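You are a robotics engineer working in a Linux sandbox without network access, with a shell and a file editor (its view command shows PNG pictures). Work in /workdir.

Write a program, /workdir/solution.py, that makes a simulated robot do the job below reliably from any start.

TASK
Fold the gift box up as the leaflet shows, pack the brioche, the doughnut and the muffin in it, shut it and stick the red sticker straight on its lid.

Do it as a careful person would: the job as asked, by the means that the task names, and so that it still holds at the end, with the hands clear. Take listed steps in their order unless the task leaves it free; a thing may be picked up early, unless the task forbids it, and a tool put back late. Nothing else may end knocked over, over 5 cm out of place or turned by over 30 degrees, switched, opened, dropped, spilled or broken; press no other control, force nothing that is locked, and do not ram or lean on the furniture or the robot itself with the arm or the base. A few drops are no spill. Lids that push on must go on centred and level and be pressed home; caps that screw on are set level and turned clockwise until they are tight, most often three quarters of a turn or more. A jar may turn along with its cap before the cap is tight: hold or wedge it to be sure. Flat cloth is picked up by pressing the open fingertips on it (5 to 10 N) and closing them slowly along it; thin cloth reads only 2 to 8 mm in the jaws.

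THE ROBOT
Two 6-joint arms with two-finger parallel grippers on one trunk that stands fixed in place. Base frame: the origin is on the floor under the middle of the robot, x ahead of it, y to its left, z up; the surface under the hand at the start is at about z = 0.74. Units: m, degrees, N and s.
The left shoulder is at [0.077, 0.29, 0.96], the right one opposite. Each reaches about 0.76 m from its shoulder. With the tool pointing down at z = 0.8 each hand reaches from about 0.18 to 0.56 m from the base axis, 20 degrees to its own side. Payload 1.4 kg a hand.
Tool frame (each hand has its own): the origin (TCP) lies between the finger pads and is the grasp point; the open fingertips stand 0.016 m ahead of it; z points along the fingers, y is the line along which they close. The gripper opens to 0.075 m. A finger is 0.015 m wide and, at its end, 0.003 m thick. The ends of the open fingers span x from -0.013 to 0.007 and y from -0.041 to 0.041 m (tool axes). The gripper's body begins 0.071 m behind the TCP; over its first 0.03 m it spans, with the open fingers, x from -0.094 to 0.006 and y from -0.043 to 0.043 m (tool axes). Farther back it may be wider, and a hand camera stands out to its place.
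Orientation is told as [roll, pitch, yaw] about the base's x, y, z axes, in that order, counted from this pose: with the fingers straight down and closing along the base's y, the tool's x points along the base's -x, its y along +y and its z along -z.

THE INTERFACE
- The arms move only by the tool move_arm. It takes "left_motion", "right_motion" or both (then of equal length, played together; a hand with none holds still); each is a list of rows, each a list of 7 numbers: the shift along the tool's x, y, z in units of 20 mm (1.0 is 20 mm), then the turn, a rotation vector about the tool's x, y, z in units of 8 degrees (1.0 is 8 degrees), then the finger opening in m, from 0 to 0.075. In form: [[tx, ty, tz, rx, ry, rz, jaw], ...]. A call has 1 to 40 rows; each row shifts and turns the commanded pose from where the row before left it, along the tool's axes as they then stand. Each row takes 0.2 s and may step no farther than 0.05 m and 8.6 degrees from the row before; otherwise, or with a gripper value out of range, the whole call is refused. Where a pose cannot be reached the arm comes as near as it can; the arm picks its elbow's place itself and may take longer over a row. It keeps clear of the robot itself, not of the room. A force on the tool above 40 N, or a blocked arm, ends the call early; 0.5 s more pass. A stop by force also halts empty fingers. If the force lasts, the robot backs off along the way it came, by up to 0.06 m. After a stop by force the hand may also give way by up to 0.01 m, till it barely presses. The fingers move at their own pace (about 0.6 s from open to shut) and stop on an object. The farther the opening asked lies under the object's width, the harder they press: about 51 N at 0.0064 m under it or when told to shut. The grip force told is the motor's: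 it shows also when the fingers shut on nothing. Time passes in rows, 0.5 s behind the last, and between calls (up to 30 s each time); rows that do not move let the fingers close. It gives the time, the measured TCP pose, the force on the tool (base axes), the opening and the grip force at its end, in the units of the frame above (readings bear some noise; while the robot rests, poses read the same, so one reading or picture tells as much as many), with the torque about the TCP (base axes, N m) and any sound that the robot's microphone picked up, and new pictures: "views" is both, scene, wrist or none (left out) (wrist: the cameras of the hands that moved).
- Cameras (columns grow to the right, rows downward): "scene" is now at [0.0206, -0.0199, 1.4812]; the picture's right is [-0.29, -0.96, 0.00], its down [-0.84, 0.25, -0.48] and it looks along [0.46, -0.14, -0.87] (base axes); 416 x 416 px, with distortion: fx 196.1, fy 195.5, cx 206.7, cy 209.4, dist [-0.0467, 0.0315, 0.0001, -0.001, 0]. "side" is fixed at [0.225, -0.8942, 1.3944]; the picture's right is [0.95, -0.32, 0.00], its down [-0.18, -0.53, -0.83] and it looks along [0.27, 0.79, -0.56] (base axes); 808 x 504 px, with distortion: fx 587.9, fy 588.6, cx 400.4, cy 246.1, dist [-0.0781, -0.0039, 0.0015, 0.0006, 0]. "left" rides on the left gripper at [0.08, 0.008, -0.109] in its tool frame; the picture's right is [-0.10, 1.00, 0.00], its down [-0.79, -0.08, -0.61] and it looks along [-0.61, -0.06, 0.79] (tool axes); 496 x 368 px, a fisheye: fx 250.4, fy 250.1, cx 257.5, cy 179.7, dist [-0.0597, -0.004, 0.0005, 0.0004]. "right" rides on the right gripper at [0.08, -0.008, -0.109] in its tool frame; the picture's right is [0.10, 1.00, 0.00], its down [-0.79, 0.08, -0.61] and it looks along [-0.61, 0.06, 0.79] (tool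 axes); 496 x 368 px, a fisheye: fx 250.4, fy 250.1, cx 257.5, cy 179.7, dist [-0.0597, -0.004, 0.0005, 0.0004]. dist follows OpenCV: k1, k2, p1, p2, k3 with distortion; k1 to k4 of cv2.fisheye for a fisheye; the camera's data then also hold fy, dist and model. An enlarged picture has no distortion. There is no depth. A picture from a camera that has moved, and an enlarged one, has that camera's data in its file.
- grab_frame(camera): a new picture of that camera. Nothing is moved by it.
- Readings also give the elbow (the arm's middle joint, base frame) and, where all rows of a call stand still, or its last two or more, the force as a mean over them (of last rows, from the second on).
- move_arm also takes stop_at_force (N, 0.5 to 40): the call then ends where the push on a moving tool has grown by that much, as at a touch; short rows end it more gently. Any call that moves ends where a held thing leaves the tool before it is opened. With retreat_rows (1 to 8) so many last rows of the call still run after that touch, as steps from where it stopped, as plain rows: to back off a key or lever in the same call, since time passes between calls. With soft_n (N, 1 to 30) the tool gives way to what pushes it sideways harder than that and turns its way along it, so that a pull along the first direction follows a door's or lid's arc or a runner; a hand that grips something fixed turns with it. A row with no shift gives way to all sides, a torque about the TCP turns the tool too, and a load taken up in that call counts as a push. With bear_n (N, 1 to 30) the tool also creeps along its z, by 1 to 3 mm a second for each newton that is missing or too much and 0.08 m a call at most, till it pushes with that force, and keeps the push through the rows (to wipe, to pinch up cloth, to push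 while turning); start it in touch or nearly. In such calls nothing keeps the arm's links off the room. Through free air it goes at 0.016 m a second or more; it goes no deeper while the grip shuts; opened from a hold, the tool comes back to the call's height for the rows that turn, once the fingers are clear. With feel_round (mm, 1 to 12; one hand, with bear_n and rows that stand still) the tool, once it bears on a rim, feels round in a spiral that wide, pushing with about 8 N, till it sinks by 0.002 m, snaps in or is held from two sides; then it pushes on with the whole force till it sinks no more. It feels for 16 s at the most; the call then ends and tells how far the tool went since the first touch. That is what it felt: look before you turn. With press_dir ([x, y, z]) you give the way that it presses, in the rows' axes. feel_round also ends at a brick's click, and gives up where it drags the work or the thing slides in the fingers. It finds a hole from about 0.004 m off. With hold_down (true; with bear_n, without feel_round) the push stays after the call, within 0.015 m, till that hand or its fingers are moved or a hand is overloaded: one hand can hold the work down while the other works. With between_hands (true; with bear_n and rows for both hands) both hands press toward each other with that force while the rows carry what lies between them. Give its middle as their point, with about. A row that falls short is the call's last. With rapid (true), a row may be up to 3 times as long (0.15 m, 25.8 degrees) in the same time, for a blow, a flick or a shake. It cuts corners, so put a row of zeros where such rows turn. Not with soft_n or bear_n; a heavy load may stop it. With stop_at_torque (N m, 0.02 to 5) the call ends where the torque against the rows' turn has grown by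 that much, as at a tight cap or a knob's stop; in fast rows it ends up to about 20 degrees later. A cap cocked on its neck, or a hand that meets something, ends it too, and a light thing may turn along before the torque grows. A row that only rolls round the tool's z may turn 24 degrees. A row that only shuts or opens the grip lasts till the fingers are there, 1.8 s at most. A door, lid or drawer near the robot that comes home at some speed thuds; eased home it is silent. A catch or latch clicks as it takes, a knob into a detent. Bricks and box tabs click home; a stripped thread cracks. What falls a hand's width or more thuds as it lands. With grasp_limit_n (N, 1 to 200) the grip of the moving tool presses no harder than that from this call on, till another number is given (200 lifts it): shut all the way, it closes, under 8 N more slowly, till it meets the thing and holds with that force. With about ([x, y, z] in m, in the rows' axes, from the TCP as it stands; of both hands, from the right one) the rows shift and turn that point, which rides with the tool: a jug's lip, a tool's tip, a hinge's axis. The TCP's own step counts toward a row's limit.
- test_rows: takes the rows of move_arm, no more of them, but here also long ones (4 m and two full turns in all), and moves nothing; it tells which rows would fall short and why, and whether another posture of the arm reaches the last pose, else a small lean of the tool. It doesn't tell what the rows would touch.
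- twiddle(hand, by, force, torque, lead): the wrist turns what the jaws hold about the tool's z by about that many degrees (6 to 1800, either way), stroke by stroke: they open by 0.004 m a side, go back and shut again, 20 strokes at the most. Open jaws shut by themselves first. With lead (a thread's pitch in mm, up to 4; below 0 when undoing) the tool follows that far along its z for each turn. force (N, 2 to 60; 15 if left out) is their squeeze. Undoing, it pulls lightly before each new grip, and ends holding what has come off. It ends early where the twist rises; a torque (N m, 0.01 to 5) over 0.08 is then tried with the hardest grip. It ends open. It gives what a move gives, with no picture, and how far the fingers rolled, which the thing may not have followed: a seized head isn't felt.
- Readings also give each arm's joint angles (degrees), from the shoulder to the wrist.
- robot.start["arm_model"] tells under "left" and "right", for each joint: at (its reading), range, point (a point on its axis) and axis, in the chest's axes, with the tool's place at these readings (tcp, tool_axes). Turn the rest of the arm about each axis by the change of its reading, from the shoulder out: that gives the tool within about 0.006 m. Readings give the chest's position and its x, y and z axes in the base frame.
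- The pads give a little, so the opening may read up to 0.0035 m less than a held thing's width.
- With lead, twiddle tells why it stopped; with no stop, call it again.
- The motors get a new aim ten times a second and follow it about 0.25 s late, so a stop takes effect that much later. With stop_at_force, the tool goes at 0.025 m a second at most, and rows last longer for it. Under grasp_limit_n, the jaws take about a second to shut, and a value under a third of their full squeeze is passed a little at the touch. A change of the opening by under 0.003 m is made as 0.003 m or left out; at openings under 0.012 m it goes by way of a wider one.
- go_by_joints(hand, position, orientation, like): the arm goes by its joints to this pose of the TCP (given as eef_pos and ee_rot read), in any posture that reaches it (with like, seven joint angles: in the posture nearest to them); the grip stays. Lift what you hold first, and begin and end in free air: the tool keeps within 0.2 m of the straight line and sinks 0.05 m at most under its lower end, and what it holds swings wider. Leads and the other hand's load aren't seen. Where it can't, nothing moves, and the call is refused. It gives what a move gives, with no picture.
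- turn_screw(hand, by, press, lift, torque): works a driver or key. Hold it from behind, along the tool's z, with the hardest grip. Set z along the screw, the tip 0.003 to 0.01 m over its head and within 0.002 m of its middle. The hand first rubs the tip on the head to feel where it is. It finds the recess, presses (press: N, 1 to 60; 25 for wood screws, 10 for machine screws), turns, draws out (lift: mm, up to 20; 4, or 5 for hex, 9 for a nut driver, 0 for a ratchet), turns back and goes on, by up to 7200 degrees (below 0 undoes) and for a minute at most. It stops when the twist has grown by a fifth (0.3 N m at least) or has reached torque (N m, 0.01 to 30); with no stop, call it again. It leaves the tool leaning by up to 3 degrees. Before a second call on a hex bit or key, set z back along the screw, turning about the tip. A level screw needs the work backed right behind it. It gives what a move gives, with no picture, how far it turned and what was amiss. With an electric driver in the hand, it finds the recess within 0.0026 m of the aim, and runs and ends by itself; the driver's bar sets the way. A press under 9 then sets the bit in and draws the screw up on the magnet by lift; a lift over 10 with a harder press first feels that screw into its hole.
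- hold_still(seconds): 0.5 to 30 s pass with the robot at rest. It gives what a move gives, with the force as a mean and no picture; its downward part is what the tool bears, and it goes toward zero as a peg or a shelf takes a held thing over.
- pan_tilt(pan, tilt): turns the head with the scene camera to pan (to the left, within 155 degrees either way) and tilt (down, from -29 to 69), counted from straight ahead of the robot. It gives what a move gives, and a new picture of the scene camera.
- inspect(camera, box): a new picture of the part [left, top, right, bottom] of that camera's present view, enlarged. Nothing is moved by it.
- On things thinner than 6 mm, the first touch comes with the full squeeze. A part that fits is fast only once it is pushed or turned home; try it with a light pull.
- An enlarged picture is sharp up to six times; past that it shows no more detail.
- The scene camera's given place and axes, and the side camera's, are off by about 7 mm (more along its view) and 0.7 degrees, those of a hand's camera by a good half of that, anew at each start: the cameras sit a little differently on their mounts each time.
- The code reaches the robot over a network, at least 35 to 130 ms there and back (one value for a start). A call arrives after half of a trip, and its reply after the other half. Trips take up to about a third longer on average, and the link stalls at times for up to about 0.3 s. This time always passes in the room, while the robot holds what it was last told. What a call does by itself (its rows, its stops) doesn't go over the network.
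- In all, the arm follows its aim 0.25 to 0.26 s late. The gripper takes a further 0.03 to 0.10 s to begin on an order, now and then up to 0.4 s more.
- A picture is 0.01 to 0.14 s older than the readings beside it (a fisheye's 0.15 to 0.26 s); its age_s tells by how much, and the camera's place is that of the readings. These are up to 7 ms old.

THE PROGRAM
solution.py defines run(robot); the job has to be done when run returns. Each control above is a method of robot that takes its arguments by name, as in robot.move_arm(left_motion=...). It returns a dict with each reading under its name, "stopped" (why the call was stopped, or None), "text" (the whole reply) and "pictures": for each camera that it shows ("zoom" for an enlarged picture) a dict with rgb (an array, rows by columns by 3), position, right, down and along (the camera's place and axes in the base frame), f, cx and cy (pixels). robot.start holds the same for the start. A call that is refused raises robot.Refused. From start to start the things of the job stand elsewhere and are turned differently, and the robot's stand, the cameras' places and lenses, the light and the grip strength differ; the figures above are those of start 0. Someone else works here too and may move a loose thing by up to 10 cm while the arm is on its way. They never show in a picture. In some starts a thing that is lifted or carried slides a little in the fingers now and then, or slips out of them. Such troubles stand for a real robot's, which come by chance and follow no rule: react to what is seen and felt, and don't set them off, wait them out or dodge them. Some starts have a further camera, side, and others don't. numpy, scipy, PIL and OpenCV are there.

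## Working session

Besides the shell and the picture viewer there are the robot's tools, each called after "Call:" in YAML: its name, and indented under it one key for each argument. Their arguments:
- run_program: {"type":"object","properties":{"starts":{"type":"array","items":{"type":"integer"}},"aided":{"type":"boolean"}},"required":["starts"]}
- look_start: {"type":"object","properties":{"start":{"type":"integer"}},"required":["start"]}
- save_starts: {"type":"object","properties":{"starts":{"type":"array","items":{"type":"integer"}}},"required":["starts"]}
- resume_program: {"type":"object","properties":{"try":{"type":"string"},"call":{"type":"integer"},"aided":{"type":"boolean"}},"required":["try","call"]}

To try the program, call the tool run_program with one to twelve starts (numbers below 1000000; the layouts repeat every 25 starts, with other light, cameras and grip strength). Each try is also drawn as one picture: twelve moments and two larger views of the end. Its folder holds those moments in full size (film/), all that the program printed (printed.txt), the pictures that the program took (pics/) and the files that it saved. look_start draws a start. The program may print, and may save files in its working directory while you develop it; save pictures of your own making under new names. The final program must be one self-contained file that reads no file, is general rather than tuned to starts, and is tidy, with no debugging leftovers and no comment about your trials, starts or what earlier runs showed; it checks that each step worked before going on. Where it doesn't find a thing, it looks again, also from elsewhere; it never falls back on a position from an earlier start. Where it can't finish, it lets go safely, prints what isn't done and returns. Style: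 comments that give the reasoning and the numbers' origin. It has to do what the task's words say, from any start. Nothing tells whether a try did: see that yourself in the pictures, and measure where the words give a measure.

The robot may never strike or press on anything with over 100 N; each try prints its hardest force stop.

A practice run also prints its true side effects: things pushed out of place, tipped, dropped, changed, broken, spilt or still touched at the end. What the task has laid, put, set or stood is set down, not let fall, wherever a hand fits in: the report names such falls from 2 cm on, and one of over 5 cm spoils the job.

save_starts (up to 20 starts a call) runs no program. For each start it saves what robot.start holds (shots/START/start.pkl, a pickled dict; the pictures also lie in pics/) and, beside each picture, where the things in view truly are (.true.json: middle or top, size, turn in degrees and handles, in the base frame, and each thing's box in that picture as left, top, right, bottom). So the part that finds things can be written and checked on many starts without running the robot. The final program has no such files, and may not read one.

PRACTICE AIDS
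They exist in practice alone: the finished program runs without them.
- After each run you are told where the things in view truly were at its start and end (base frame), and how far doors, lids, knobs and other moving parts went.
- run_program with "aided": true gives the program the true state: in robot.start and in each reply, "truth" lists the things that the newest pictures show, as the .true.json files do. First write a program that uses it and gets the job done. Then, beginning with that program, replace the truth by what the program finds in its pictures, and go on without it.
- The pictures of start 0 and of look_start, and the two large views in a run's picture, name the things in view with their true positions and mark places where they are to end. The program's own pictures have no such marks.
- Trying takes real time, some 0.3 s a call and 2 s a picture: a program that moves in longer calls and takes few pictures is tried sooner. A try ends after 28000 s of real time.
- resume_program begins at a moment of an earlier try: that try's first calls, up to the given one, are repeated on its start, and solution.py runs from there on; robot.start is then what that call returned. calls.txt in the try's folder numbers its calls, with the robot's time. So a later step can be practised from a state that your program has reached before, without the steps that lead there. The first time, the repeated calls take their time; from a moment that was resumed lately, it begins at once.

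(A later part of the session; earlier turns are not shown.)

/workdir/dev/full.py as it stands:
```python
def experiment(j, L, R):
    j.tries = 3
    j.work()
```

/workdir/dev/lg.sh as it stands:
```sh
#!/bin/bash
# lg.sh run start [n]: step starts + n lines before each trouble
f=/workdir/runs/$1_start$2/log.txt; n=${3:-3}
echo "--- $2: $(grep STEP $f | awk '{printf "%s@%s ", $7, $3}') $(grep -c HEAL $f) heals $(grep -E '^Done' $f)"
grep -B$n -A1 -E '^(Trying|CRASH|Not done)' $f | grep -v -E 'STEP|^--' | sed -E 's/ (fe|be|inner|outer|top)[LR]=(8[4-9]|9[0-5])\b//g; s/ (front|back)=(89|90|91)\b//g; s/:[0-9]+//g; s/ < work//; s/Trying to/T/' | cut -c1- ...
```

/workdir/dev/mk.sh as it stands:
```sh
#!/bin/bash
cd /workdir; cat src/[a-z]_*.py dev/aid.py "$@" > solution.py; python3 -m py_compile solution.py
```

```bash
cd /workdir && dev/mk.sh dev/full.py
```

```text
(no output)
```

Call:
run_program:
  starts: [222,224,209,223,201,205,206,212,215,219]
  aided: true

```text
start 222: the program ran to its end; ended at 407 s after 258 calls; force stops 0; side effects: none; picture: runs/094_start222/film.png
truly, at the start (base frame, m): gift box middle [0.377, 0.016, 0.741], turned -90.0 degrees; brioche middle [0.395, 0.245, 0.757]; gift box inside top [0.381, 0.016, 0.742], turned -90.0 degrees; doughnut middle [0.486, 0.246, 0.758]; muffin middle [0.575, 0.242, 0.758]; red sticker middle [0.497, -0.392, 0.815], turned -74.0 degrees; gift box left inner wall middle [0.376, 0.22, 0.741], turned to 0.0 degrees (shut 90.0, open 0.0); gift box left wall top middle [0.376, 0.19, 0.741], turned to 0.0 degrees (shut 90.0, open 0.0); gift box left front ear middle [0.298, 0.151, 0.741], turned to -0.0 degrees (shut 90.0, open 0.0); gift box left outer wall middle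 [0.376, 0.16, 0.741], turned to 0.0 degrees (shut 90.0, open 0.0); gift box left back ear middle [0.455, 0.152, 0.741], turned to 0.0 degrees (shut 90.0, open 0.0); gift box front wall middle [0.297, 0.015, 0.741], turned to -0.0 degrees (shut 90.0, open 0.0); gift box left lid wing middle [0.536, 0.145, 0.741], turned to 0.0 degrees (shut 90.0, open 0.0); gift box back wall middle [0.457, 0.016, 0.741], turned to -0.0 degrees (shut 90.0, open 0.0); label feeder middle [0.543, -0.379, 0.777], turned -74.0 degrees; cocoa bun packet middle [0.455, -0.69, 0.819], turned -90.0 degrees
truly, at the end (base frame, m): gift box middle [0.386, -0.008, 0.741], turned -93.0 degrees; brioche middle [0.417, 0.232, 0.768]; gift box inside top [0.39, -0.009, 0.742], turned -93.0 degrees; doughnut middle [0.51, 0.299, 0.758]; muffin middle [0.574, 0.285, 0.758]; red sticker middle [0.497, -0.392, 0.815], turned -74.0 degrees; gift box left inner wall middle [0.395, 0.195, 0.75], turned to 5.7 degrees (shut 90.0, open 0.0); label feeder middle [0.543, -0.379, 0.777], turned -74.0 degrees; gift box right inner wall middle [0.377, -0.212, 0.741], turned to -0.0 degrees (shut 90.0, open 0.0); gift box left wall top middle [0.394, 0.166, 0.743], turned to 5.4 degrees (shut 90.0, open 0.0); gift box right wall top middle [0.378, -0.183, 0.741], turned to 0.2 degrees (shut 90.0, open 0.0); cocoa bun packet middle [0.455, -0.69, 0.819], turned -90.0 degrees; gift box left front ear middle [0.314, 0.131, 0.741], turned to 0.1 degrees (shut 90.0, open 0.0); gift box left outer wall middle [0.392, 0.135, 0.742], turned to 1.9 degrees (shut 90.0, open 0.0); gift box right front ear middle [0.302, -0.141, 0.741], turned to 0.4 degrees (shut 90.0, open 0.0); gift box right outer wall middle [0.38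, -0.152, 0.741], turned to -0.0 degrees (shut 90.0, open 0.0)
truly, parts that move: gift box left inner wall turns from 90 (shut) to 0 (open) degrees: 0 at the start, -4.1 to 10.5 on the way, 5.7 at the end; gift box left wall top turns from 90 (shut) to 0 (open) degrees: 0 at the start, -3.2 to 10.3 on the way, 5.4 at the end; gift box left front ear turns from 90 (shut) to 0 (open) degrees: -0 at the start, -0 to 0.1 on the way, 0.1 at the end; gift box left outer wall turns from 90 (shut) to 0 (open) degrees: 0 at the start, -0.1 to 7.1 on the way, 1.9 at the end; gift box left back ear turns from 90 (shut) to 0 (open) degrees: 0 at the start, 0 to 0 on the way, 0 at the end; gift box front wall turns from 90 (shut) to 0 (open) degrees: -0 at the start, -0.1 to 0.3 on the way, -0 at the end; gift box left lid wing turns from 90 (shut) to 0 (open) degrees: 0 at the start, 0 to 0.2 on the way, 0.2 at the end; gift box back wall turns from 90 (shut) to 0 (open) degrees: -0 at the start, -0.2 to -0 on the way, -0 at the end

start 224: the program ran to its end; ended at 1822 s after 1256 calls; force stops 0; side effects: none; picture: runs/094_start224/film.png
truly, at the start (base frame, m): gift box middle [0.465, -0.012, 0.741], turned -96.0 degrees; brioche middle [0.445, 0.195, 0.757]; gift box inside top [0.469, -0.013, 0.742], turned -96.0 degrees; doughnut middle [0.536, 0.196, 0.758]; muffin middle [0.625, 0.192, 0.758]; red sticker middle [0.569, -0.365, 0.815], turned -104.0 degrees; gift box left front ear middle [0.4, 0.131, 0.741], turned to -0.0 degrees (shut 90.0, open 0.0); gift box left inner wall middle [0.485, 0.191, 0.741], turned to 0.0 degrees (shut 90.0, open 0.0); gift box left wall top middle [0.482, 0.161, 0.741], turned to 0.0 degrees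 (shut 90.0, open 0.0); gift box left outer wall middle [0.479, 0.131, 0.741], turned to 0.0 degrees (shut 90.0, open 0.0); gift box left back ear middle [0.556, 0.116, 0.741], turned to 0.0 degrees (shut 90.0, open 0.0); gift box front wall middle [0.386, -0.005, 0.741], turned to 0.0 degrees (shut 90.0, open 0.0); gift box left lid wing middle [0.637, 0.1, 0.741], turned to 0.0 degrees (shut 90.0, open 0.0); gift box back wall middle [0.545, -0.02, 0.741], turned to -0.0 degrees (shut 90.0, open 0.0); gift box right inner wall middle [0.445, -0.216, 0.741], turned to 0.0 degrees (shut 90.0, open 0.0); gift box right wall top middle [0.448, -0.186, 0.741], turned to 0.0 degrees (shut 90.0, open 0.0)
truly, at the end (base frame, m): gift box middle [0.457, 0.089, 0.741], turned -83.0 degrees; brioche middle [0.466, 0.022, 0.758]; gift box inside top [0.461, 0.09, 0.742], turned -83.0 degrees; doughnut middle [0.618, 0.413, 0.753]; muffin middle [0.435, 0.408, 0.758]; red sticker middle [0.569, -0.365, 0.815], turned -104.0 degrees; gift box left lid wing middle [0.493, 0.223, 0.849], turned to 1.0 degrees (shut 90.0, open 0.0); gift box left wall top middle [0.443, 0.202, 0.797], turned to 87.9 degrees (shut 90.0, open 0.0); gift box left front ear middle [0.414, 0.198, 0.767], turned to 89.5 degrees (shut 90.0, open 0.0); gift box left outer wall middle [0.443, 0.204, 0.769], turned to 89.5 degrees (shut 90.0, open 0.0); gift box left inner wall middle [0.443, 0.2, 0.77], turned to 92.1 degrees (shut 90.0, open 0.0); gift box left back ear middle [0.473, 0.206, 0.768], turned to 89.5 degrees (shut 90.0, open 0.0); label feeder middle [0.615, -0.377, 0.777], turned -104.0 degrees; gift box tuck flap middle [0.509, 0.096, 0.924], turned to 0.3 degrees (shut 90.0, open 0.0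); gift box lid middle [0.509, 0.096, 0.848], turned to 0.7 degrees (shut 90.0, open 0.0); gift box front wall middle [0.406, 0.083, 0.769], turned to 90.2 degrees (shut 90.0, open 0.0)
truly, parts that move: gift box left front ear turns from 90 (shut) to 0 (open) degrees: -0 at the start, -0.7 to 162.3 on the way, 89.5 at the end; gift box left inner wall turns from 90 (shut) to 0 (open) degrees: 0 at the start, -2.7 to 109.1 on the way, 92.1 at the end; gift box left wall top turns from 90 (shut) to 0 (open) degrees: 0 at the start, -2 to 99.3 on the way, 87.9 at the end; gift box left outer wall turns from 90 (shut) to 0 (open) degrees: 0 at the start, -3.7 to 90.6 on the way, 89.5 at the end; gift box left back ear turns from 90 (shut) to 0 (open) degrees: 0 at the start, -2.9 to 153.3 on the way, 89.5 at the end; gift box front wall turns from 90 (shut) to 0 (open) degrees: 0 at the start, -0.4 to 130.8 on the way, 90.2 at the end; gift box left lid wing turns from 90 (shut) to 0 (open) degrees: 0 at the start, 0 to 1.1 on the way, 1 at the end; gift box back wall turns from 90 (shut) to 0 (open) degrees: -0 at the start, -0.2 to 142.9 on the way, 89.5 at the end

start 209: the program ran to its end; ended at 1187 s after 777 calls; force stops 0; side effects: none; picture: runs/094_start209/film.png
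truly, at the start (base frame, m): gift box middle [0.466, 0.171, 0.741], turned -139.0 degrees; brioche middle [0.345, 0.345, 0.757]; gift box inside top [0.468, 0.168, 0.742], turned -139.0 degrees; doughnut middle [0.436, 0.346, 0.758]; muffin middle [0.524, 0.338, 0.76]; red sticker middle [0.467, -0.347, 0.815], turned -61.0 degrees; gift box front wall middle [0.414, 0.231, 0.741], turned to 0.0 degrees (shut 90.0, open 0.0); gift box right front ear middle [0.311, 0.141, 0.741], turned to -0.0 degrees (shut 90.0, open 0.0); label feeder middle [0.509, -0.324, 0.777], turned -61.0 degrees; cocoa bun packet middle [0.405, -0.59, 0.819], turned -90.0 degrees; gift box left front ear middle [0.518, 0.319, 0.741], turned to 1.1 degrees (shut 90.0, open 0.0); gift box right outer wall middle [0.357, 0.077, 0.741], turned to 0.0 degrees (shut 90.0, open 0.0); green label clip middle [0.31, -0.645, 0.777], turned -90.0 degrees; sugared bun packet middle [0.495, -0.59, 0.819], turned -85.0 degrees; gift box right wall top middle [0.334, 0.057, 0.741], turned to 0.0 degrees (shut 90.0, open 0.0); gift box right inner wall middle [0.311, 0.037, 0.741], turned to -0.0 degrees (shut 90.0, open 0.0)
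truly, at the end (base frame, m): gift box middle [0.378, 0.079, 0.741], turned -80.0 degrees; brioche middle [0.393, 0.009, 0.759]; gift box inside top [0.382, 0.08, 0.742], turned -80.0 degrees; doughnut middle [0.383, 0.068, 0.76]; muffin middle [0.37, 0.129, 0.757]; red sticker middle [0.375, 0.078, 0.796], turned -80.0 degrees; cocoa bun packet middle [0.405, -0.59, 0.819], turned -90.0 degrees; gift box left wall top middle [0.358, 0.191, 0.797], turned to 87.0 degrees (shut 90.0, open 0.0); green label clip middle [0.31, -0.645, 0.777], turned -90.0 degrees; gift box left outer wall middle [0.357, 0.193, 0.769], turned to 89.5 degrees (shut 90.0, open 0.0); gift box left front ear middle [0.329, 0.186, 0.768], turned to 89.5 degrees (shut 90.0, open 0.0); gift box left inner wall middle [0.358, 0.188, 0.77], turned to 92.3 degrees (shut 90.0, open 0.0); gift box left lid wing middle [0.359, 0.183, 0.774], turned to 94.9 degrees (shut 90.0, open 0.0); gift box left back ear middle [0.386, 0.196, 0.767], turned to 89.5 degrees (shut 90.0, open 0.0); label feeder middle [0.509, -0.324, 0.777], turned -61.0 degrees; sugared bun packet middle [0.495, -0.59, 0.819], turned -85.0 degrees
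truly, parts that move: gift box front wall turns from 90 (shut) to 0 (open) degrees: 0 at the start, -0.2 to 138.6 on the way, 89.4 at the end; gift box right front ear turns from 90 (shut) to 0 (open) degrees: -0 at the start, -2 to 161.5 on the way, 89.5 at the end; gift box left front ear turns from 90 (shut) to 0 (open) degrees: 1.1 at the start, -3.9 to 159.8 on the way, 89.5 at the end; gift box right outer wall turns from 90 (shut) to 0 (open) degrees: 0 at the start, -4.4 to 90.5 on the way, 89.6 at the end; gift box right wall top turns from 90 (shut) to 0 (open) degrees: 0 at the start, -0.1 to 103.1 on the way, 94.7 at the end; gift box right inner wall turns from 90 (shut) to 0 (open) degrees: -0 at the start, -0.1 to 107.9 on the way, 85.1 at the end; gift box left outer wall turns from 90 (shut) to 0 (open) degrees: 0 at the start, -0.7 to 90.5 on the way, 89.5 at the end; gift box left wall top turns from 90 (shut) to 0 (open) degrees: -0 at the start, -0.1 to 92.6 on the way, 87 at the end

start 223: the program ran to its end; ended at 2156 s after 1442 calls; force stops 0; side effects: none; picture: runs/094_start223/film.png
truly, at the start (base frame, m): gift box middle [0.417, 0.08, 0.741], turned 55.0 degrees; brioche middle [0.293, 0.292, 0.759]; gift box inside top [0.414, 0.082, 0.742], turned 55.0 degrees; doughnut middle [0.383, 0.293, 0.761]; muffin middle [0.475, 0.292, 0.758]; red sticker middle [0.348, -0.281, 0.815], turned -97.0 degrees; gift box right lid wing middle [0.36, 0.277, 0.741], turned to -0.4 degrees (shut 90.0, open 0.0); gift box tuck flap middle [0.226, 0.215, 0.742], turned to -0.0 degrees (shut 90.0, open 0.0); gift box lid middle [0.288, 0.171, 0.741], turned to 0.1 degrees (shut 90.0, open 0.0); label feeder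 middle [0.396, -0.286, 0.777], turned -97.0 degrees; gift box right back ear middle [0.432, 0.236, 0.741], turned to -0.0 degrees (shut 90.0, open 0.0); gift box back wall middle [0.352, 0.126, 0.741], turned to 0.2 degrees (shut 90.0, open 0.0); cocoa bun packet middle [0.355, -0.64, 0.819], turned -90.0 degrees; gift box left lid wing middle [0.213, 0.067, 0.741], turned to -0.0 degrees (shut 90.0, open 0.0); gift box right outer wall middle [0.5, 0.197, 0.741], turned to -0.0 degrees (shut 90.0, open 0.0); gift box right wall top middle [0.518, 0.222, 0.741], turned to -0.0 degrees (shut 90.0, open 0.0)
truly, at the end (base frame, m): gift box middle [0.375, 0.073, 0.741], turned -75.0 degrees; brioche middle [0.381, 0.06, 0.758]; gift box inside top [0.379, 0.074, 0.742], turned -75.0 degrees; doughnut middle [0.362, 0.128, 0.757]; muffin middle [0.385, -0.001, 0.76]; red sticker middle [0.372, 0.073, 0.796], turned -74.0 degrees; label feeder middle [0.396, -0.286, 0.777], turned -97.0 degrees; gift box left wall top middle [0.345, 0.183, 0.797], turned to 88.0 degrees (shut 90.0, open 0.0); cocoa bun packet middle [0.355, -0.64, 0.819], turned -90.0 degrees; gift box left outer wall middle [0.344, 0.185, 0.769], turned to 89.5 degrees (shut 90.0, open 0.0); gift box left inner wall middle [0.346, 0.18, 0.77], turned to 91.3 degrees (shut 90.0, open 0.0); gift box left lid wing middle [0.347, 0.175, 0.774], turned to 93.3 degrees (shut 90.0, open 0.0); gift box left front ear middle [0.317, 0.175, 0.768], turned to 89.5 degrees (shut 90.0, open 0.0); gift box left back ear middle [0.373, 0.19, 0.767], turned to 89.5 degrees (shut 90.0, open 0.0); sugared bun packet middle [0.445, -0.64, 0.819], turned -85.0 degrees; green label clip middle [0.26, -0.695, 0.777],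 turned -90.0 degrees
truly, parts that move: gift box right lid wing turns from 90 (shut) to 0 (open) degrees: -0.4 at the start, -0.4 to 172 on the way, 101.9 at the end; gift box tuck flap turns from 90 (shut) to 0 (open) degrees: -0 at the start, -1.3 to 114.2 on the way, 88.2 at the end; gift box lid turns from 90 (shut) to 0 (open) degrees: 0.1 at the start, -2 to 91.5 on the way, 91.3 at the end; gift box right back ear turns from 90 (shut) to 0 (open) degrees: -0 at the start, -2.8 to 155.9 on the way, 89.5 at the end; gift box back wall turns from 90 (shut) to 0 (open) degrees: 0.2 at the start, -0.1 to 143 on the way, 91 at the end; gift box left lid wing turns from 90 (shut) to 0 (open) degrees: -0 at the start, -0 to 172 on the way, 93.3 at the end; gift box right outer wall turns from 90 (shut) to 0 (open) degrees: -0 at the start, -4 to 90.5 on the way, 89.5 at the end; gift box right wall top turns from 90 (shut) to 0 (open) degrees: -0 at the start, -0.1 to 103.5 on the way, 90.1 at the end

start 201: the program ran to its end; ended at 785 s after 532 calls; force stops 0; side effects: none; picture: runs/094_start201/film.png
truly, at the start (base frame, m): gift box middle [0.389, -0.061, 0.741], turned -171.0 degrees; brioche middle [0.245, 0.195, 0.757]; gift box inside top [0.39, -0.065, 0.742], turned -171.0 degrees; doughnut middle [0.336, 0.196, 0.758]; muffin middle [0.425, 0.192, 0.758]; red sticker middle [0.218, -0.483, 0.815], turned -98.0 degrees; label feeder middle [0.265, -0.49, 0.777], turned -98.0 degrees; cocoa bun packet middle [0.305, -0.74, 0.819], turned -90.0 degrees; sugared bun packet middle [0.395, -0.74, 0.819], turned -85.0 degrees; gift box front wall middle [0.377, 0.018, 0.741], turned to -0.0 degrees (shut 90.0, open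 0.0); gift box right front ear middle [0.243, -0.003, 0.741], turned to 0.0 degrees (shut 90.0, open 0.0); golden bun packet middle [0.485, -0.74, 0.819], turned -87.0 degrees; green label clip middle [0.21, -0.795, 0.777], turned -90.0 degrees; gift box right outer wall middle [0.247, -0.082, 0.741], turned to -0.0 degrees (shut 90.0, open 0.0); gift box left front ear middle [0.512, 0.037, 0.741], turned to -0.0 degrees (shut 90.0, open 0.0); gift box tuck flap middle [0.424, -0.293, 0.741], turned to -0.0 degrees (shut 90.0, open 0.0)
truly, at the end (base frame, m): gift box middle [0.465, -0.049, 0.741], turned -89.0 degrees; brioche middle [0.453, -0.116, 0.759]; gift box inside top [0.469, -0.049, 0.742], turned -89.0 degrees; doughnut middle [0.336, 0.196, 0.758]; muffin middle [0.484, 0.405, 0.758]; red sticker middle [0.218, -0.483, 0.815], turned -98.0 degrees; label feeder middle [0.265, -0.49, 0.777], turned -98.0 degrees; cocoa bun packet middle [0.305, -0.74, 0.819], turned -90.0 degrees; gift box right wall top middle [0.467, -0.163, 0.797], turned to 88.1 degrees (shut 90.0, open 0.0); gift box right front ear middle [0.438, -0.163, 0.767], turned to 89.5 degrees (shut 90.0, open 0.0); gift box right lid wing middle [0.52, -0.176, 0.849], turned to 1.2 degrees (shut 90.0, open 0.0); gift box right outer wall middle [0.467, -0.165, 0.769], turned to 89.5 degrees (shut 90.0, open 0.0); sugared bun packet middle [0.395, -0.74, 0.819], turned -85.0 degrees; gift box right inner wall middle [0.467, -0.16, 0.77], turned to 91.8 degrees (shut 90.0, open 0.0); gift box right back ear middle [0.497, -0.162, 0.768], turned to 89.5 degrees (shut 90.0, open 0.0); scrap tray middle [0.42, 0.72, 0.755], turned -90.0 degrees
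truly, parts that move: gift box front wall turns from 90 (shut) to 0 (open) degrees: -0 at the start, -0 to 136.5 on the way, 89.8 at the end; gift box right front ear turns from 90 (shut) to 0 (open) degrees: 0 at the start, -0.1 to 163.8 on the way, 89.5 at the end; gift box right outer wall turns from 90 (shut) to 0 (open) degrees: -0 at the start, -0 to 90.6 on the way, 89.5 at the end; gift box left front ear turns from 90 (shut) to 0 (open) degrees: -0 at the start, -2.2 to 157.6 on the way, 89.5 at the end; gift box tuck flap turns from 90 (shut) to 0 (open) degrees: -0 at the start, -0 to 0.3 on the way, 0.3 at the end; gift box right lid wing turns from 90 (shut) to 0 (open) degrees: 0 at the start, 0 to 1.4 on the way, 1.2 at the end; gift box lid turns from 90 (shut) to 0 (open) degrees: 0 at the start, -1.7 to 9.3 on the way, 0.5 at the end; gift box right back ear turns from 90 (shut) to 0 (open) degrees: 0 at the start, 0 to 151.2 on the way, 89.5 at the end

start 205: the program ran to its end; ended at 463 s after 346 calls; force stops 0; side effects: none; picture: runs/094_start205/film.png
truly, at the start (base frame, m): gift box middle [0.292, -0.029, 0.741], turned -114.0 degrees; brioche middle [0.245, 0.295, 0.757]; gift box inside top [0.296, -0.03, 0.742], turned -114.0 degrees; doughnut middle [0.336, 0.296, 0.758]; muffin middle [0.425, 0.292, 0.758]; red sticker middle [0.399, -0.402, 0.815], turned -66.0 degrees; label feeder middle [0.443, -0.383, 0.777], turned -66.0 degrees; sugared bun packet middle [0.395, -0.64, 0.819], turned -85.0 degrees; cocoa bun packet middle [0.305, -0.64, 0.819], turned -90.0 degrees; golden bun packet middle [0.485, -0.64, 0.819], turned -87.0 degrees; gift box left inner wall middle [0.374, 0.158, 0.741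], turned to 0.0 degrees (shut 90.0, open 0.0); gift box left wall top middle [0.362, 0.131, 0.741], turned to 0.0 degrees (shut 90.0, open 0.0); gift box left front ear middle [0.275, 0.127, 0.741], turned to -0.0 degrees (shut 90.0, open 0.0); gift box left outer wall middle [0.35, 0.103, 0.741], turned to 0.0 degrees (shut 90.0, open 0.0); green label clip middle [0.21, -0.695, 0.777], turned -90.0 degrees; gift box right lid wing middle [0.388, -0.21, 0.741], turned to 0.0 degrees (shut 90.0, open 0.0)
truly, at the end (base frame, m): gift box middle [0.346, 0.105, 0.77], turned -60.0 degrees; brioche middle [0.329, 0.491, 0.757]; gift box inside top [0.349, 0.107, 0.768], turned -60.0 degrees; doughnut middle [0.412, 0.492, 0.758]; muffin middle [0.494, 0.48, 0.758]; red sticker middle [0.399, -0.402, 0.815], turned -66.0 degrees; label feeder middle [0.443, -0.383, 0.777], turned -66.0 degrees; gift box left inner wall middle [0.244, 0.281, 0.77], turned to 0.1 degrees (shut 90.0, open 0.0); gift box left wall top middle [0.259, 0.256, 0.77], turned to -0.0 degrees (shut 90.0, open 0.0); gift box left front ear middle [0.229, 0.194, 0.822], turned to 0.0 degrees (shut 90.0, open 0.0); gift box left outer wall middle [0.274, 0.229, 0.77], turned to 0.4 degrees (shut 90.0, open 0.0); gift box left back ear middle [0.338, 0.257, 0.742], turned to 1.3 degrees (shut 90.0, open 0.0); cocoa bun packet middle [0.305, -0.64, 0.819], turned -90.0 degrees; gift box left lid wing middle [0.413, 0.292, 0.742], turned to 1.3 degrees (shut 90.0, open 0.0); sugared bun packet middle [0.395, -0.64, 0.819], turned -85.0 degrees; golden bun packet middle [0.485, -0.64, 0.819], turned -87.0 degrees
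truly, parts that move: gift box left inner wall turns from 90 (shut) to 0 (open) degrees: 0 at the start, 0 to 0.2 on the way, 0.1 at the end; gift box left wall top turns from 90 (shut) to 0 (open) degrees: 0 at the start, -0.1 to 0 on the way, -0 at the end; gift box left front ear turns from 90 (shut) to 0 (open) degrees: -0 at the start, -0 to -0 on the way, 0 at the end; gift box left outer wall turns from 90 (shut) to 0 (open) degrees: 0 at the start, 0 to 2.7 on the way, 0.4 at the end; gift box right lid wing turns from 90 (shut) to 0 (open) degrees: 0 at the start, 0 to 0.1 on the way, 0.1 at the end; gift box right back ear turns from 90 (shut) to 0 (open) degrees: 0 at the start, 0 to 0.3 on the way, 0.3 at the end; gift box right inner wall turns from 90 (shut) to 0 (open) degrees: 0 at the start, -0.1 to 0.1 on the way, -0.1 at the end; gift box right wall top turns from 90 (shut) to 0 (open) degrees: 0 at the start, -0.2 to 0 on the way, -0.2 at the end

start 206: the program ran to its end; ended at 1068 s after 670 calls; force stops 0; side effects: none; picture: runs/094_start206/film.png
truly, at the start (base frame, m): gift box middle [0.443, -0.08, 0.741], turned -80.0 degrees; brioche middle [0.345, 0.195, 0.757]; gift box inside top [0.447, -0.08, 0.742], turned -80.0 degrees; doughnut middle [0.436, 0.196, 0.758]; muffin middle [0.525, 0.192, 0.758]; red sticker middle [0.502, -0.349, 0.815], turned -129.0 degrees; gift box left inner wall middle [0.407, 0.121, 0.741], turned to 0.0 degrees (shut 90.0, open 0.0); gift box left front ear middle [0.342, 0.04, 0.741], turned to -0.0 degrees (shut 90.0, open 0.0); gift box left wall top middle [0.412, 0.091, 0.741], turned to 0.0 degrees (shut 90.0, open 0.0); gift box left outer wall middle [0.418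, 0.062, 0.741], turned to 0.0 degrees (shut 90.0, open 0.0); gift box left back ear middle [0.496, 0.067, 0.741], turned to 0.0 degrees (shut 90.0, open 0.0); gift box front wall middle [0.364, -0.094, 0.741], turned to 0.0 degrees (shut 90.0, open 0.0); label feeder middle [0.539, -0.379, 0.777], turned -129.0 degrees; gift box right front ear middle [0.389, -0.228, 0.741], turned to -0.0 degrees (shut 90.0, open 0.0); cocoa bun packet middle [0.405, -0.74, 0.819], turned -90.0 degrees; gift box left lid wing middle [0.578, 0.074, 0.741], turned to 0.0 degrees (shut 90.0, open 0.0)
truly, at the end (base frame, m): gift box middle [0.383, -0.061, 0.741], turned -100.0 degrees; brioche middle [0.355, -0.129, 0.759]; gift box inside top [0.387, -0.062, 0.742], turned -100.0 degrees; doughnut middle [0.379, -0.075, 0.76]; muffin middle [0.392, -0.018, 0.76]; red sticker middle [0.384, -0.061, 0.796], turned -99.0 degrees; gift box right wall top middle [0.363, -0.173, 0.797], turned to 93.6 degrees (shut 90.0, open 0.0); label feeder middle [0.539, -0.379, 0.777], turned -129.0 degrees; gift box right outer wall middle [0.362, -0.175, 0.769], turned to 89.5 degrees (shut 90.0, open 0.0); gift box right front ear middle [0.334, -0.167, 0.768], turned to 89.5 degrees (shut 90.0, open 0.0); gift box right inner wall middle [0.363, -0.17, 0.769], turned to 85.7 degrees (shut 90.0, open 0.0); gift box right lid wing middle [0.364, -0.165, 0.774], turned to 95.0 degrees (shut 90.0, open 0.0); gift box right back ear middle [0.391, -0.178, 0.767], turned to 89.5 degrees (shut 90.0, open 0.0); cocoa bun packet middle [0.405, -0.74, 0.819], turned -90.0 degrees; gift box lid middle [0.384, -0.061, 0.795], turned to 91.3 degrees (shut 90.0, open 0.0); gift box front wall middle [0.332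, -0.051, 0.769], turned to 89.4 degrees (shut 90.0, open 0.0)
truly, parts that move: gift box left inner wall turns from 90 (shut) to 0 (open) degrees: 0 at the start, 0 to 106.6 on the way, 90.7 at the end; gift box left front ear turns from 90 (shut) to 0 (open) degrees: -0 at the start, -0.1 to 154.3 on the way, 89.5 at the end; gift box left wall top turns from 90 (shut) to 0 (open) degrees: 0 at the start, -0.1 to 103.5 on the way, 89.2 at the end; gift box left outer wall turns from 90 (shut) to 0 (open) degrees: 0 at the start, 0 to 90.5 on the way, 89.5 at the end; gift box left back ear turns from 90 (shut) to 0 (open) degrees: 0 at the start, 0 to 165.6 on the way, 89.5 at the end; gift box front wall turns from 90 (shut) to 0 (open) degrees: 0 at the start, 0 to 136.8 on the way, 89.4 at the end; gift box right front ear turns from 90 (shut) to 0 (open) degrees: -0 at the start, -1.5 to 164.5 on the way, 89.5 at the end; gift box left lid wing turns from 90 (shut) to 0 (open) degrees: 0 at the start, 0 to 172 on the way, 95.1 at the end

start 212: the program ran to its end; ended at 427 s after 270 calls; force stops 0; side effects: none; picture: runs/094_start212/film.png
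truly, at the start (base frame, m): gift box middle [0.288, -0.14, 0.741], turned -78.0 degrees; brioche middle [0.245, 0.145, 0.757]; gift box inside top [0.292, -0.139, 0.742], turned -78.0 degrees; doughnut middle [0.336, 0.146, 0.758]; muffin middle [0.425, 0.142, 0.758]; red sticker middle [0.374, -0.492, 0.815], turned -103.0 degrees; gift box left wall top middle [0.251, 0.031, 0.741], turned to 0.0 degrees (shut 90.0, open 0.0); gift box left inner wall middle [0.244, 0.06, 0.741], turned to 0.0 degrees (shut 90.0, open 0.0); gift box left outer wall middle [0.257, 0.001, 0.741], turned to 0.0 degrees (shut 90.0, open 0.0); gift box right outer wall middle [0.319, -0.28, 0.741], turned to 0.0 degrees (shut 90.0, open 0.0); gift box right wall top middle [0.325, -0.31, 0.741], turned to 0.0 degrees (shut 90.0, open 0.0); gift box left back ear middle [0.335, 0.01, 0.741], turned to 0.0 degrees (shut 90.0, open 0.0); gift box right front ear middle [0.241, -0.289, 0.741], turned to -0.0 degrees (shut 90.0, open 0.0); gift box right back ear middle [0.394, -0.256, 0.741], turned to 0.0 degrees (shut 90.0, open 0.0); gift box right inner wall middle [0.332, -0.339, 0.741], turned to 0.0 degrees (shut 90.0, open 0.0); gift box left front ear middle [0.182, -0.023, 0.741], turned to -0.0 degrees (shut 90.0, open 0.0)
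truly, at the end (base frame, m): gift box middle [0.23, -0.001, 0.789], turned -102.0 degrees; brioche middle [0.326, 0.421, 0.757]; gift box inside top [0.232, -0.002, 0.786], turned -102.0 degrees; doughnut middle [0.411, 0.429, 0.758]; muffin middle [0.499, 0.426, 0.758]; red sticker middle [0.374, -0.492, 0.815], turned -103.0 degrees; label feeder middle [0.421, -0.502, 0.777], turned -103.0 degrees; gift box left inner wall middle [0.273, 0.198, 0.79], turned to 0.0 degrees (shut 90.0, open 0.0); gift box right inner wall middle [0.19, -0.201, 0.79], turned to 0.8 degrees (shut 90.0, open 0.0); gift box left wall top middle [0.267, 0.169, 0.79], turned to 0.0 degrees (shut 90.0, open 0.0); gift box left front ear middle [0.257, 0.132, 0.857], turned to 0.1 degrees (shut 90.0, open 0.0); gift box right front ear middle [0.201, -0.134, 0.857], turned to -0.1 degrees (shut 90.0, open 0.0); gift box right wall top middle [0.195, -0.172, 0.79], turned to 0.8 degrees (shut 90.0, open 0.0); gift box left outer wall middle [0.26, 0.14, 0.789], turned to 0.8 degrees (shut 90.0, open 0.0); gift box right outer wall middle [0.201, -0.142, 0.79], turned to 1.0 degrees (shut 90.0, open 0.0); gift box right lid wing middle [0.328, -0.153, 0.741], turned to 1.0 degrees (shut 90.0, open 0.0)
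truly, parts that move: gift box left wall top turns from 90 (shut) to 0 (open) degrees: 0 at the start, 0 to 0 on the way, 0 at the end; gift box left inner wall turns from 90 (shut) to 0 (open) degrees: 0 at the start, 0 to 0 on the way, 0 at the end; gift box left outer wall turns from 90 (shut) to 0 (open) degrees: 0 at the start, 0 to 2.4 on the way, 0.8 at the end; gift box right outer wall turns from 90 (shut) to 0 (open) degrees: 0 at the start, -4.5 to 1 on the way, 1 at the end; gift box right wall top turns from 90 (shut) to 0 (open) degrees: 0 at the start, -0.1 to 0.8 on the way, 0.8 at the end; gift box left back ear turns from 90 (shut) to 0 (open) degrees: 0 at the start, -0.7 to 2 on the way, -0.7 at the end; gift box right front ear turns from 90 (shut) to 0 (open) degrees: -0 at the start, -1.3 to -0 on the way, -0.1 at the end; gift box right back ear turns from 90 (shut) to 0 (open) degrees: 0 at the start, -3 to 1 on the way, 1 at the end

start 215: the program ran to its end; ended at 1126 s after 707 calls; force stops 0; side effects: none; picture: runs/094_start215/film.png
truly, at the start (base frame, m): gift box middle [0.464, -0.205, 0.741], turned -120.0 degrees; brioche middle [0.395, 0.145, 0.757]; gift box inside top [0.467, -0.207, 0.742], turned -120.0 degrees; doughnut middle [0.486, 0.146, 0.758]; muffin middle [0.575, 0.142, 0.758]; red sticker middle [0.352, -0.507, 0.815], turned -78.0 degrees; gift box right front ear middle [0.327, -0.283, 0.741], turned to -0.0 degrees (shut 90.0, open 0.0); gift box right outer wall middle [0.391, -0.329, 0.741], turned to 0.0 degrees (shut 90.0, open 0.0); gift box front wall middle [0.395, -0.164, 0.741], turned to 0.0 degrees (shut 90.0, open 0.0); gift box right wall top middle [0.376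, -0.355, 0.741], turned to 0.0 degrees (shut 90.0, open 0.0); gift box right inner wall middle [0.361, -0.381, 0.741], turned to 0.0 degrees (shut 90.0, open 0.0); gift box left front ear middle [0.465, -0.048, 0.741], turned to -0.0 degrees (shut 90.0, open 0.0); gift box right back ear middle [0.463, -0.362, 0.741], turned to 0.0 degrees (shut 90.0, open 0.0); gift box back wall middle [0.533, -0.245, 0.741], turned to -0.0 degrees (shut 90.0, open 0.0); label feeder middle [0.399, -0.497, 0.777], turned -78.0 degrees; gift box left outer wall middle [0.536, -0.08, 0.741], turned to 0.0 degrees (shut 90.0, open 0.0)
truly, at the end (base frame, m): gift box middle [0.398, -0.066, 0.741], turned -72.0 degrees; gift box inside top [0.402, -0.065, 0.742], turned -72.0 degrees; doughnut middle [0.384, -0.074, 0.76]; muffin middle [0.375, -0.013, 0.76]; red sticker middle [0.4, -0.07, 0.796], turned -71.0 degrees; label feeder middle [0.399, -0.497, 0.777], turned -78.0 degrees; gift box right front ear middle [0.404, -0.183, 0.768], turned to 89.5 degrees (shut 90.0, open 0.0); gift box right wall top middle [0.432, -0.174, 0.797], turned to 87.8 degrees (shut 90.0, open 0.0); gift box right outer wall middle [0.433, -0.176, 0.769], turned to 89.5 degrees (shut 90.0, open 0.0); gift box right inner wall middle [0.431, -0.172, 0.77], turned to 92.0 degrees (shut 90.0, open 0.0); gift box right lid wing middle [0.429, -0.166, 0.774], turned to 96.0 degrees (shut 90.0, open 0.0); gift box right back ear middle [0.46, -0.165, 0.767], turned to 89.5 degrees (shut 90.0, open 0.0); gift box front wall middle [0.348, -0.082, 0.769], turned to 89.4 degrees (shut 90.0, open 0.0); gift box tuck flap middle [0.35, -0.081, 0.768], turned to 88.3 degrees (shut 90.0, open 0.0); gift box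 lid middle [0.398, -0.066, 0.795], turned to 91.3 degrees (shut 90.0, open 0.0); gift box left wall top middle [0.364, 0.043, 0.797], turned to 85.7 degrees (shut 90.0, open 0.0)
truly, parts that move: gift box right front ear turns from 90 (shut) to 0 (open) degrees: -0 at the start, -0.1 to 154.3 on the way, 89.5 at the end; gift box right outer wall turns from 90 (shut) to 0 (open) degrees: 0 at the start, 0 to 90.5 on the way, 89.5 at the end; gift box front wall turns from 90 (shut) to 0 (open) degrees: 0 at the start, 0 to 133.9 on the way, 89.4 at the end; gift box right wall top turns from 90 (shut) to 0 (open) degrees: 0 at the start, 0 to 103.8 on the way, 87.8 at the end; gift box right inner wall turns from 90 (shut) to 0 (open) degrees: 0 at the start, 0 to 104.9 on the way, 92 at the end; gift box left front ear turns from 90 (shut) to 0 (open) degrees: -0 at the start, -1.9 to 170.3 on the way, 89.5 at the end; gift box right back ear turns from 90 (shut) to 0 (open) degrees: 0 at the start, 0 to 164.4 on the way, 89.5 at the end; gift box back wall turns from 90 (shut) to 0 (open) degrees: -0 at the start, -0 to 142.9 on the way, 91 at the end

start 219: the program ran to its end; ended at 1052 s after 700 calls; force stops 2, the hardest at 40 N; side effects: none; picture: runs/094_start219/film.png
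truly, at the start (base frame, m): gift box middle [0.394, -0.132, 0.741], turned -24.0 degrees; brioche middle [0.295, 0.195, 0.757]; gift box inside top [0.395, -0.128, 0.742], turned -24.0 degrees; doughnut middle [0.386, 0.196, 0.758]; muffin middle [0.475, 0.192, 0.758]; red sticker middle [0.302, -0.383, 0.815], turned -71.0 degrees; label feeder middle [0.348, -0.367, 0.777], turned -71.0 degrees; cocoa bun packet middle [0.355, -0.74, 0.819], turned -90.0 degrees; gift box left lid wing middle [0.34, 0.066, 0.741], turned to 0.0 degrees (shut 90.0, open 0.0); gift box left back ear middle [0.3, -0.006, 0.741], turned to 0.0 degrees (shut 90.0, open 0.0); sugared bun packet middle [0.445, -0.74, 0.819], turned -85.0 degrees; gift box tuck flap middle [0.488, 0.083, 0.741], turned to -0.0 degrees (shut 90.0, open 0.0); gift box lid middle [0.457, 0.014, 0.741], turned to -0.0 degrees (shut 90.0, open 0.0); green label clip middle [0.26, -0.795, 0.777], turned -90.0 degrees; gift box left wall top middle [0.234, -0.062, 0.741], turned to -0.0 degrees (shut 90.0, open 0.0); gift box left inner wall middle [0.207, -0.05, 0.741], turned to -0.0 degrees (shut 90.0, open 0.0)
truly, at the end (base frame, m): gift box middle [0.328, 0.086, 0.741], turned -54.0 degrees; brioche middle [0.366, 0.031, 0.759]; gift box inside top [0.331, 0.089, 0.742], turned -54.0 degrees; doughnut middle [0.339, 0.082, 0.76]; muffin middle [0.293, 0.119, 0.76]; red sticker middle [0.328, 0.084, 0.796], turned -53.0 degrees; label feeder middle [0.348, -0.367, 0.777], turned -71.0 degrees; gift box left wall top middle [0.261, 0.178, 0.797], turned to 87.4 degrees (shut 90.0, open 0.0); gift box left back ear middle [0.284, 0.195, 0.767], turned to 89.5 degrees (shut 90.0, open 0.0); gift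 box left outer wall middle [0.259, 0.18, 0.769], turned to 89.5 degrees (shut 90.0, open 0.0); gift box left inner wall middle [0.262, 0.176, 0.77], turned to 91.8 degrees (shut 90.0, open 0.0); gift box left lid wing middle [0.265, 0.171, 0.774], turned to 95.3 degrees (shut 90.0, open 0.0); gift box left front ear middle [0.237, 0.16, 0.768], turned to 89.5 degrees (shut 90.0, open 0.0); gift box back wall middle [0.369, 0.117, 0.769], turned to 91.2 degrees (shut 90.0, open 0.0); cocoa bun packet middle [0.355, -0.74, 0.819], turned -90.0 degrees; gift box lid middle [0.328, 0.086, 0.795], turned to 91.2 degrees (shut 90.0, open 0.0)
truly, parts that move: gift box left lid wing turns from 90 (shut) to 0 (open) degrees: 0 at the start, 0 to 172 on the way, 95.3 at the end; gift box left back ear turns from 90 (shut) to 0 (open) degrees: 0 at the start, -1.8 to 155.6 on the way, 89.5 at the end; gift box tuck flap turns from 90 (shut) to 0 (open) degrees: -0 at the start, -1.3 to 123.6 on the way, 88.4 at the end; gift box lid turns from 90 (shut) to 0 (open) degrees: -0 at the start, -1.2 to 91.2 on the way, 91.2 at the end; gift box left wall top turns from 90 (shut) to 0 (open) degrees: -0 at the start, -0.2 to 99.6 on the way, 87.4 at the end; gift box left inner wall turns from 90 (shut) to 0 (open) degrees: -0 at the start, -0.2 to 107.9 on the way, 91.8 at the end; gift box right front ear turns from 90 (shut) to 0 (open) degrees: -0 at the start, -0.7 to 158.7 on the way, 89.5 at the end; gift box front wall turns from 90 (shut) to 0 (open) degrees: 0 at the start, 0 to 138.1 on the way, 89.3 at the end
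```

```bash
cd /workdir; for s in 201 205 212 224 222; do dev/lg.sh 094 $s 3 170; done
```

```text
--- 201: 0@0s 1@28s 2@175s 2@238s 3@363s 4@681s 4@752s 4@769s 4@785s  0 heals 
#135 200s station [299.  -88.1] -27 cost 3.4 free 3.4  
#146   look left share 0.56 d [-23 8 -4] [-1 -1 3] sd [1.2 1.3 2.2] 
#146   look left share 0.67 d [-29 7 -7] [-2 -2 4] sd [1.2 1.2 2.6] 
T raise the back wall: the left camera does not find the box in its place.
   at look < approach < grasp_front < bend_back < raise_back front=65
#476 730s put err[2 0 2] w=34.2 F[0 2 0] box[0 0 1] 0 t0 | brioch inhand[-12 -3 0] onbox[-15 -70 32] tNone 
#478 732s packed err[0 0 -9] w=58.2 F[-1 3 0] box[-1 -4 1] 0 t0 | brioch inhand[-8 -4 -63] onbox[-13 -67 19] tNone 
#490   doughnut score 0.14 off[13 -16]
T pack the pastries: the left camera does not find the doughnut.
   at spot < grasp < take < pack < pack_pastries
#499 752s station [473.4 -42.9] 1 cost 0.7 free 0.7  
#507   doughnut score 0.13 off[13 -16]
T pack the pastries: the left camera does not find the doughnut.
   at spot < grasp < take < pack < pack_pastries
#516 769s station [473.3 -42.8] 1 cost 0.7 free 0.7  
#525   doughnut score 0.14 off[14 -16]
T pack the pastries: the left camera does not find the doughnut.
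   at spot < grasp < take < pack < pack_pastries
--- 205: 0@0s 1@26s 2@216s 2@428s 2@446s 2@463s  0 heals 
#294 400s first err[2 1 -7] w=1.3 F[1 4 -4] box[47 -7 52] 4 t76 front=29 back=75
#297 402s rest -35 50 err[2 -2 -6] w=75.0 F[-1 1 0] box[10 0 32] -0 t37 front=48 back=37
#301 406s deep err[2 0 -2] w=75.0 F[-1 0 -1] box[12 0 34] -0 t39 front=48 back=39
T raise the back wall: the right hand does not have the card.
   at check_grip < pinch < bend_back < raise_back front=48 back=49
#315   survey share 0.92 sd [0.4 0.4 1.8] moved [18 0 0] off[-8 -6] -0.1 base=-37(-37) back=1(0) front=87(28)
T raise the back wall: the left hand does not have the card.
   at check_grip < pinch < grasp_front < bend_back < raise_back front=28 back=34
#332   survey share 0.87 sd [0.4 0.4 2. ] moved [-1 0 0] off[-8 -6] -0.0 base=-32(-34) back=2(0) front=114(28)
T raise the back wall: the left hand does not have the card.
   at check_grip < pinch < grasp_front < bend_back < raise_back front=28 back=34
--- 212: 0@0s 1@32s 2@286s 2@412s 2@412s 2@412s  0 heals 
#251 399s down err[-4 0 0] w=1.4 F[-2 -3 11] box[10 6 1] 2 t0 back=70
#252   !! ['the right forearm leant on something, up to 15 N']
#253   !! ['the right forearm leant on something, up to 15 N', 'stopped in row 1 (right hand): the arm was blocked; the commanded pose is now the measured one']
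T raise the back wall: an arm stopped: stopped in row 1 (right hand): the arm was blocked; the commanded pose is now the measured one.
   at send < move < move < settle < set_front < raise_back front=127 back=58
#263   survey share 0.23 sd [1.5 1.  5. ] moved [-135 -125 0] off[-51 -30] 18.0 base=-0(-68) back=45(-5) front=80(75)
#263   survey share 0.26 sd [1.1 0.8 4.6] moved [-129 -123 0] off[-45 -29] 17.7 base=-0(-68) back=50(-5) front=80(75)
#263   survey share 0.27 sd [1.1 0.8 4.6] moved [-129 -123 0] off[-45 -29] 17.7 base=-0(-68) back=50(-5) front=80(75)
T raise the back wall: the head camera does not find the box.
   at survey < raise_back front=75 back=63
#268   survey share 0.24 sd [1.5 1.  5. ] moved [-135 -124 0] off[-51 -30] 18.0 base=-0(-68) back=46(-5) front=80(75)
#268   survey share 0.27 sd [1.1 0.8 4.6] moved [-129 -123 0] off[-45 -29] 17.7 base=-0(-68) back=50(-5) front=80(75)
#268   survey share 0.27 sd [1.1 0.8 4.6] moved [-129 -123 0] off[-45 -29] 17.7 base=-0(-68) back=50(-5) front=80(75)
T raise the back wall: the head camera does not find the box.
   at survey < raise_back front=75 back=63
--- 224: 0@0s 1@30s 1@338s 2@921s 3@1060s 4@1353s 4@1516s 4@1668s 4@1821s  0 heals 
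#171 303s c5.0 52 g2.1 err[-6 1 0] w=20.9 F[5 0 3] box[26 32 1] 15 t0 | brioch inhand[9 10 -5] onbox[-60 202 13] tNone 
#172 307s c6.25 57 g2.6 err[-5 0 1] w=20.9 F[5 2 2] box[27 34 1] 16 t0 | brioch inhand[10 13 -6] onbox[-61 204 13] tNone 
#174 310s pulled err[12 3 2] w=34.1 F[0 0 0] box[27 34 1] 16 t0 | brioch inhand[14 13 -10] onbox[-59 205 14] tNone 
T raise the front wall: the left hand cannot reach.
   at joints_for < rows_to < move < move < shelve < pull_free < clear_blank < raise_front 
#975 1509s put err[-2 -1 -1] w=32.6 F[-1 0 1] box[0 0 1] -1 t0 | brioch inhand[15 -62 -4] onbox[1 -68 18] tNone 
#977 1512s packed err[0 2 -7] w=57.6 F[0 0 -1] box[0 0 1] -1 t0 | muffin inhand[-13 329 -66] onbox[23 328 18] tNone 
#979   brioche score 0.69 off[-5 0]
T pack the pastries: not in the box: doughnut, muffin.
   at pack_pastries
#1112 1662s put err[2 0 1] w=34.5 F[0 0 0] box[0 0 1] -1 t0 | brioch inhand[12 -63 -5] onbox[1 -68 18] tNone 
#1114 1664s packed err[-2 2 -8] w=57.6 F[0 0 0] box[0 0 1] -1 t0 | muffin inhand[-14 323 -65] onbox[19 321 18] tNone 
#1116   brioche score 0.69 off[-5 0]
T pack the pastries: not in the box: doughnut, muffin.
   at pack_pastries
#1249 1815s put err[0 -1 -1] w=34.5 F[1 1 1] box[0 0 1] -1 t0 | brioch inhand[14 -63 -4] onbox[1 -68 18] tNone 
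#1251 1817s packed err[-1 3 -6] w=57.6 F[0 -1 0] box[0 0 1] -1 t0 | muffin inhand[-16 320 -67] onbox[17 319 18] tNone 
#1253   brioche score 0.70 off[-5 -1]
T pack the pastries: not in the box: doughnut, muffin.
   at pack_pastries
--- 222: 0@0s 1@26s 1@58s 1@88s 1@405s  0 heals 
#27 26s pin [-23.   83.3  16.7] 12 0  
#36   look left share 0.40 d [-3 -1 0] [0 0 0] sd [0.9 0.8 1.5] 
#36   look left share 0.40 d [-3 -1 0] [0 1 0] sd [1.  0.8 1.6] 
T raise the front wall: the left camera does not find the box in its place.
   at look < grasp < pull_free < clear_blank < raise_front 
#60   brioche score 0.87 off[24 3]
#62   look left share 0.63 d [-6 -22 -6] [-1 1 0] sd [2.2 0.8 1.9] 
#63   look left share 0.66 d [-10 -23 -4] [0 0 1] sd [2.7 0.7 1.9] 
T raise the front wall: the left camera does not find the box in its place.
   at look < grasp < pull_free < clear_blank < raise_front innerL=8 outerL=4 topL=8
#248 396s put err[1 1 0] w=33.6 F[-1 0 1] box[2 -30 1] 1 t0 | doughn inhand[-39 -134 -2] onbox[92 238 18] tNone 
#254   survey share 0.52 sd [0.6 0.7 2.7] moved [-5 -96 0] off[-9 12] 0.1 
#255   survey share 0.31 sd [0.7 1.7 3.3] moved [-4 -84 1] off[-8 27] 0.0 
T raise the front wall: a pastry clings to the blank.
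   at clear_blank < raise_front innerL=6 topL=6
```

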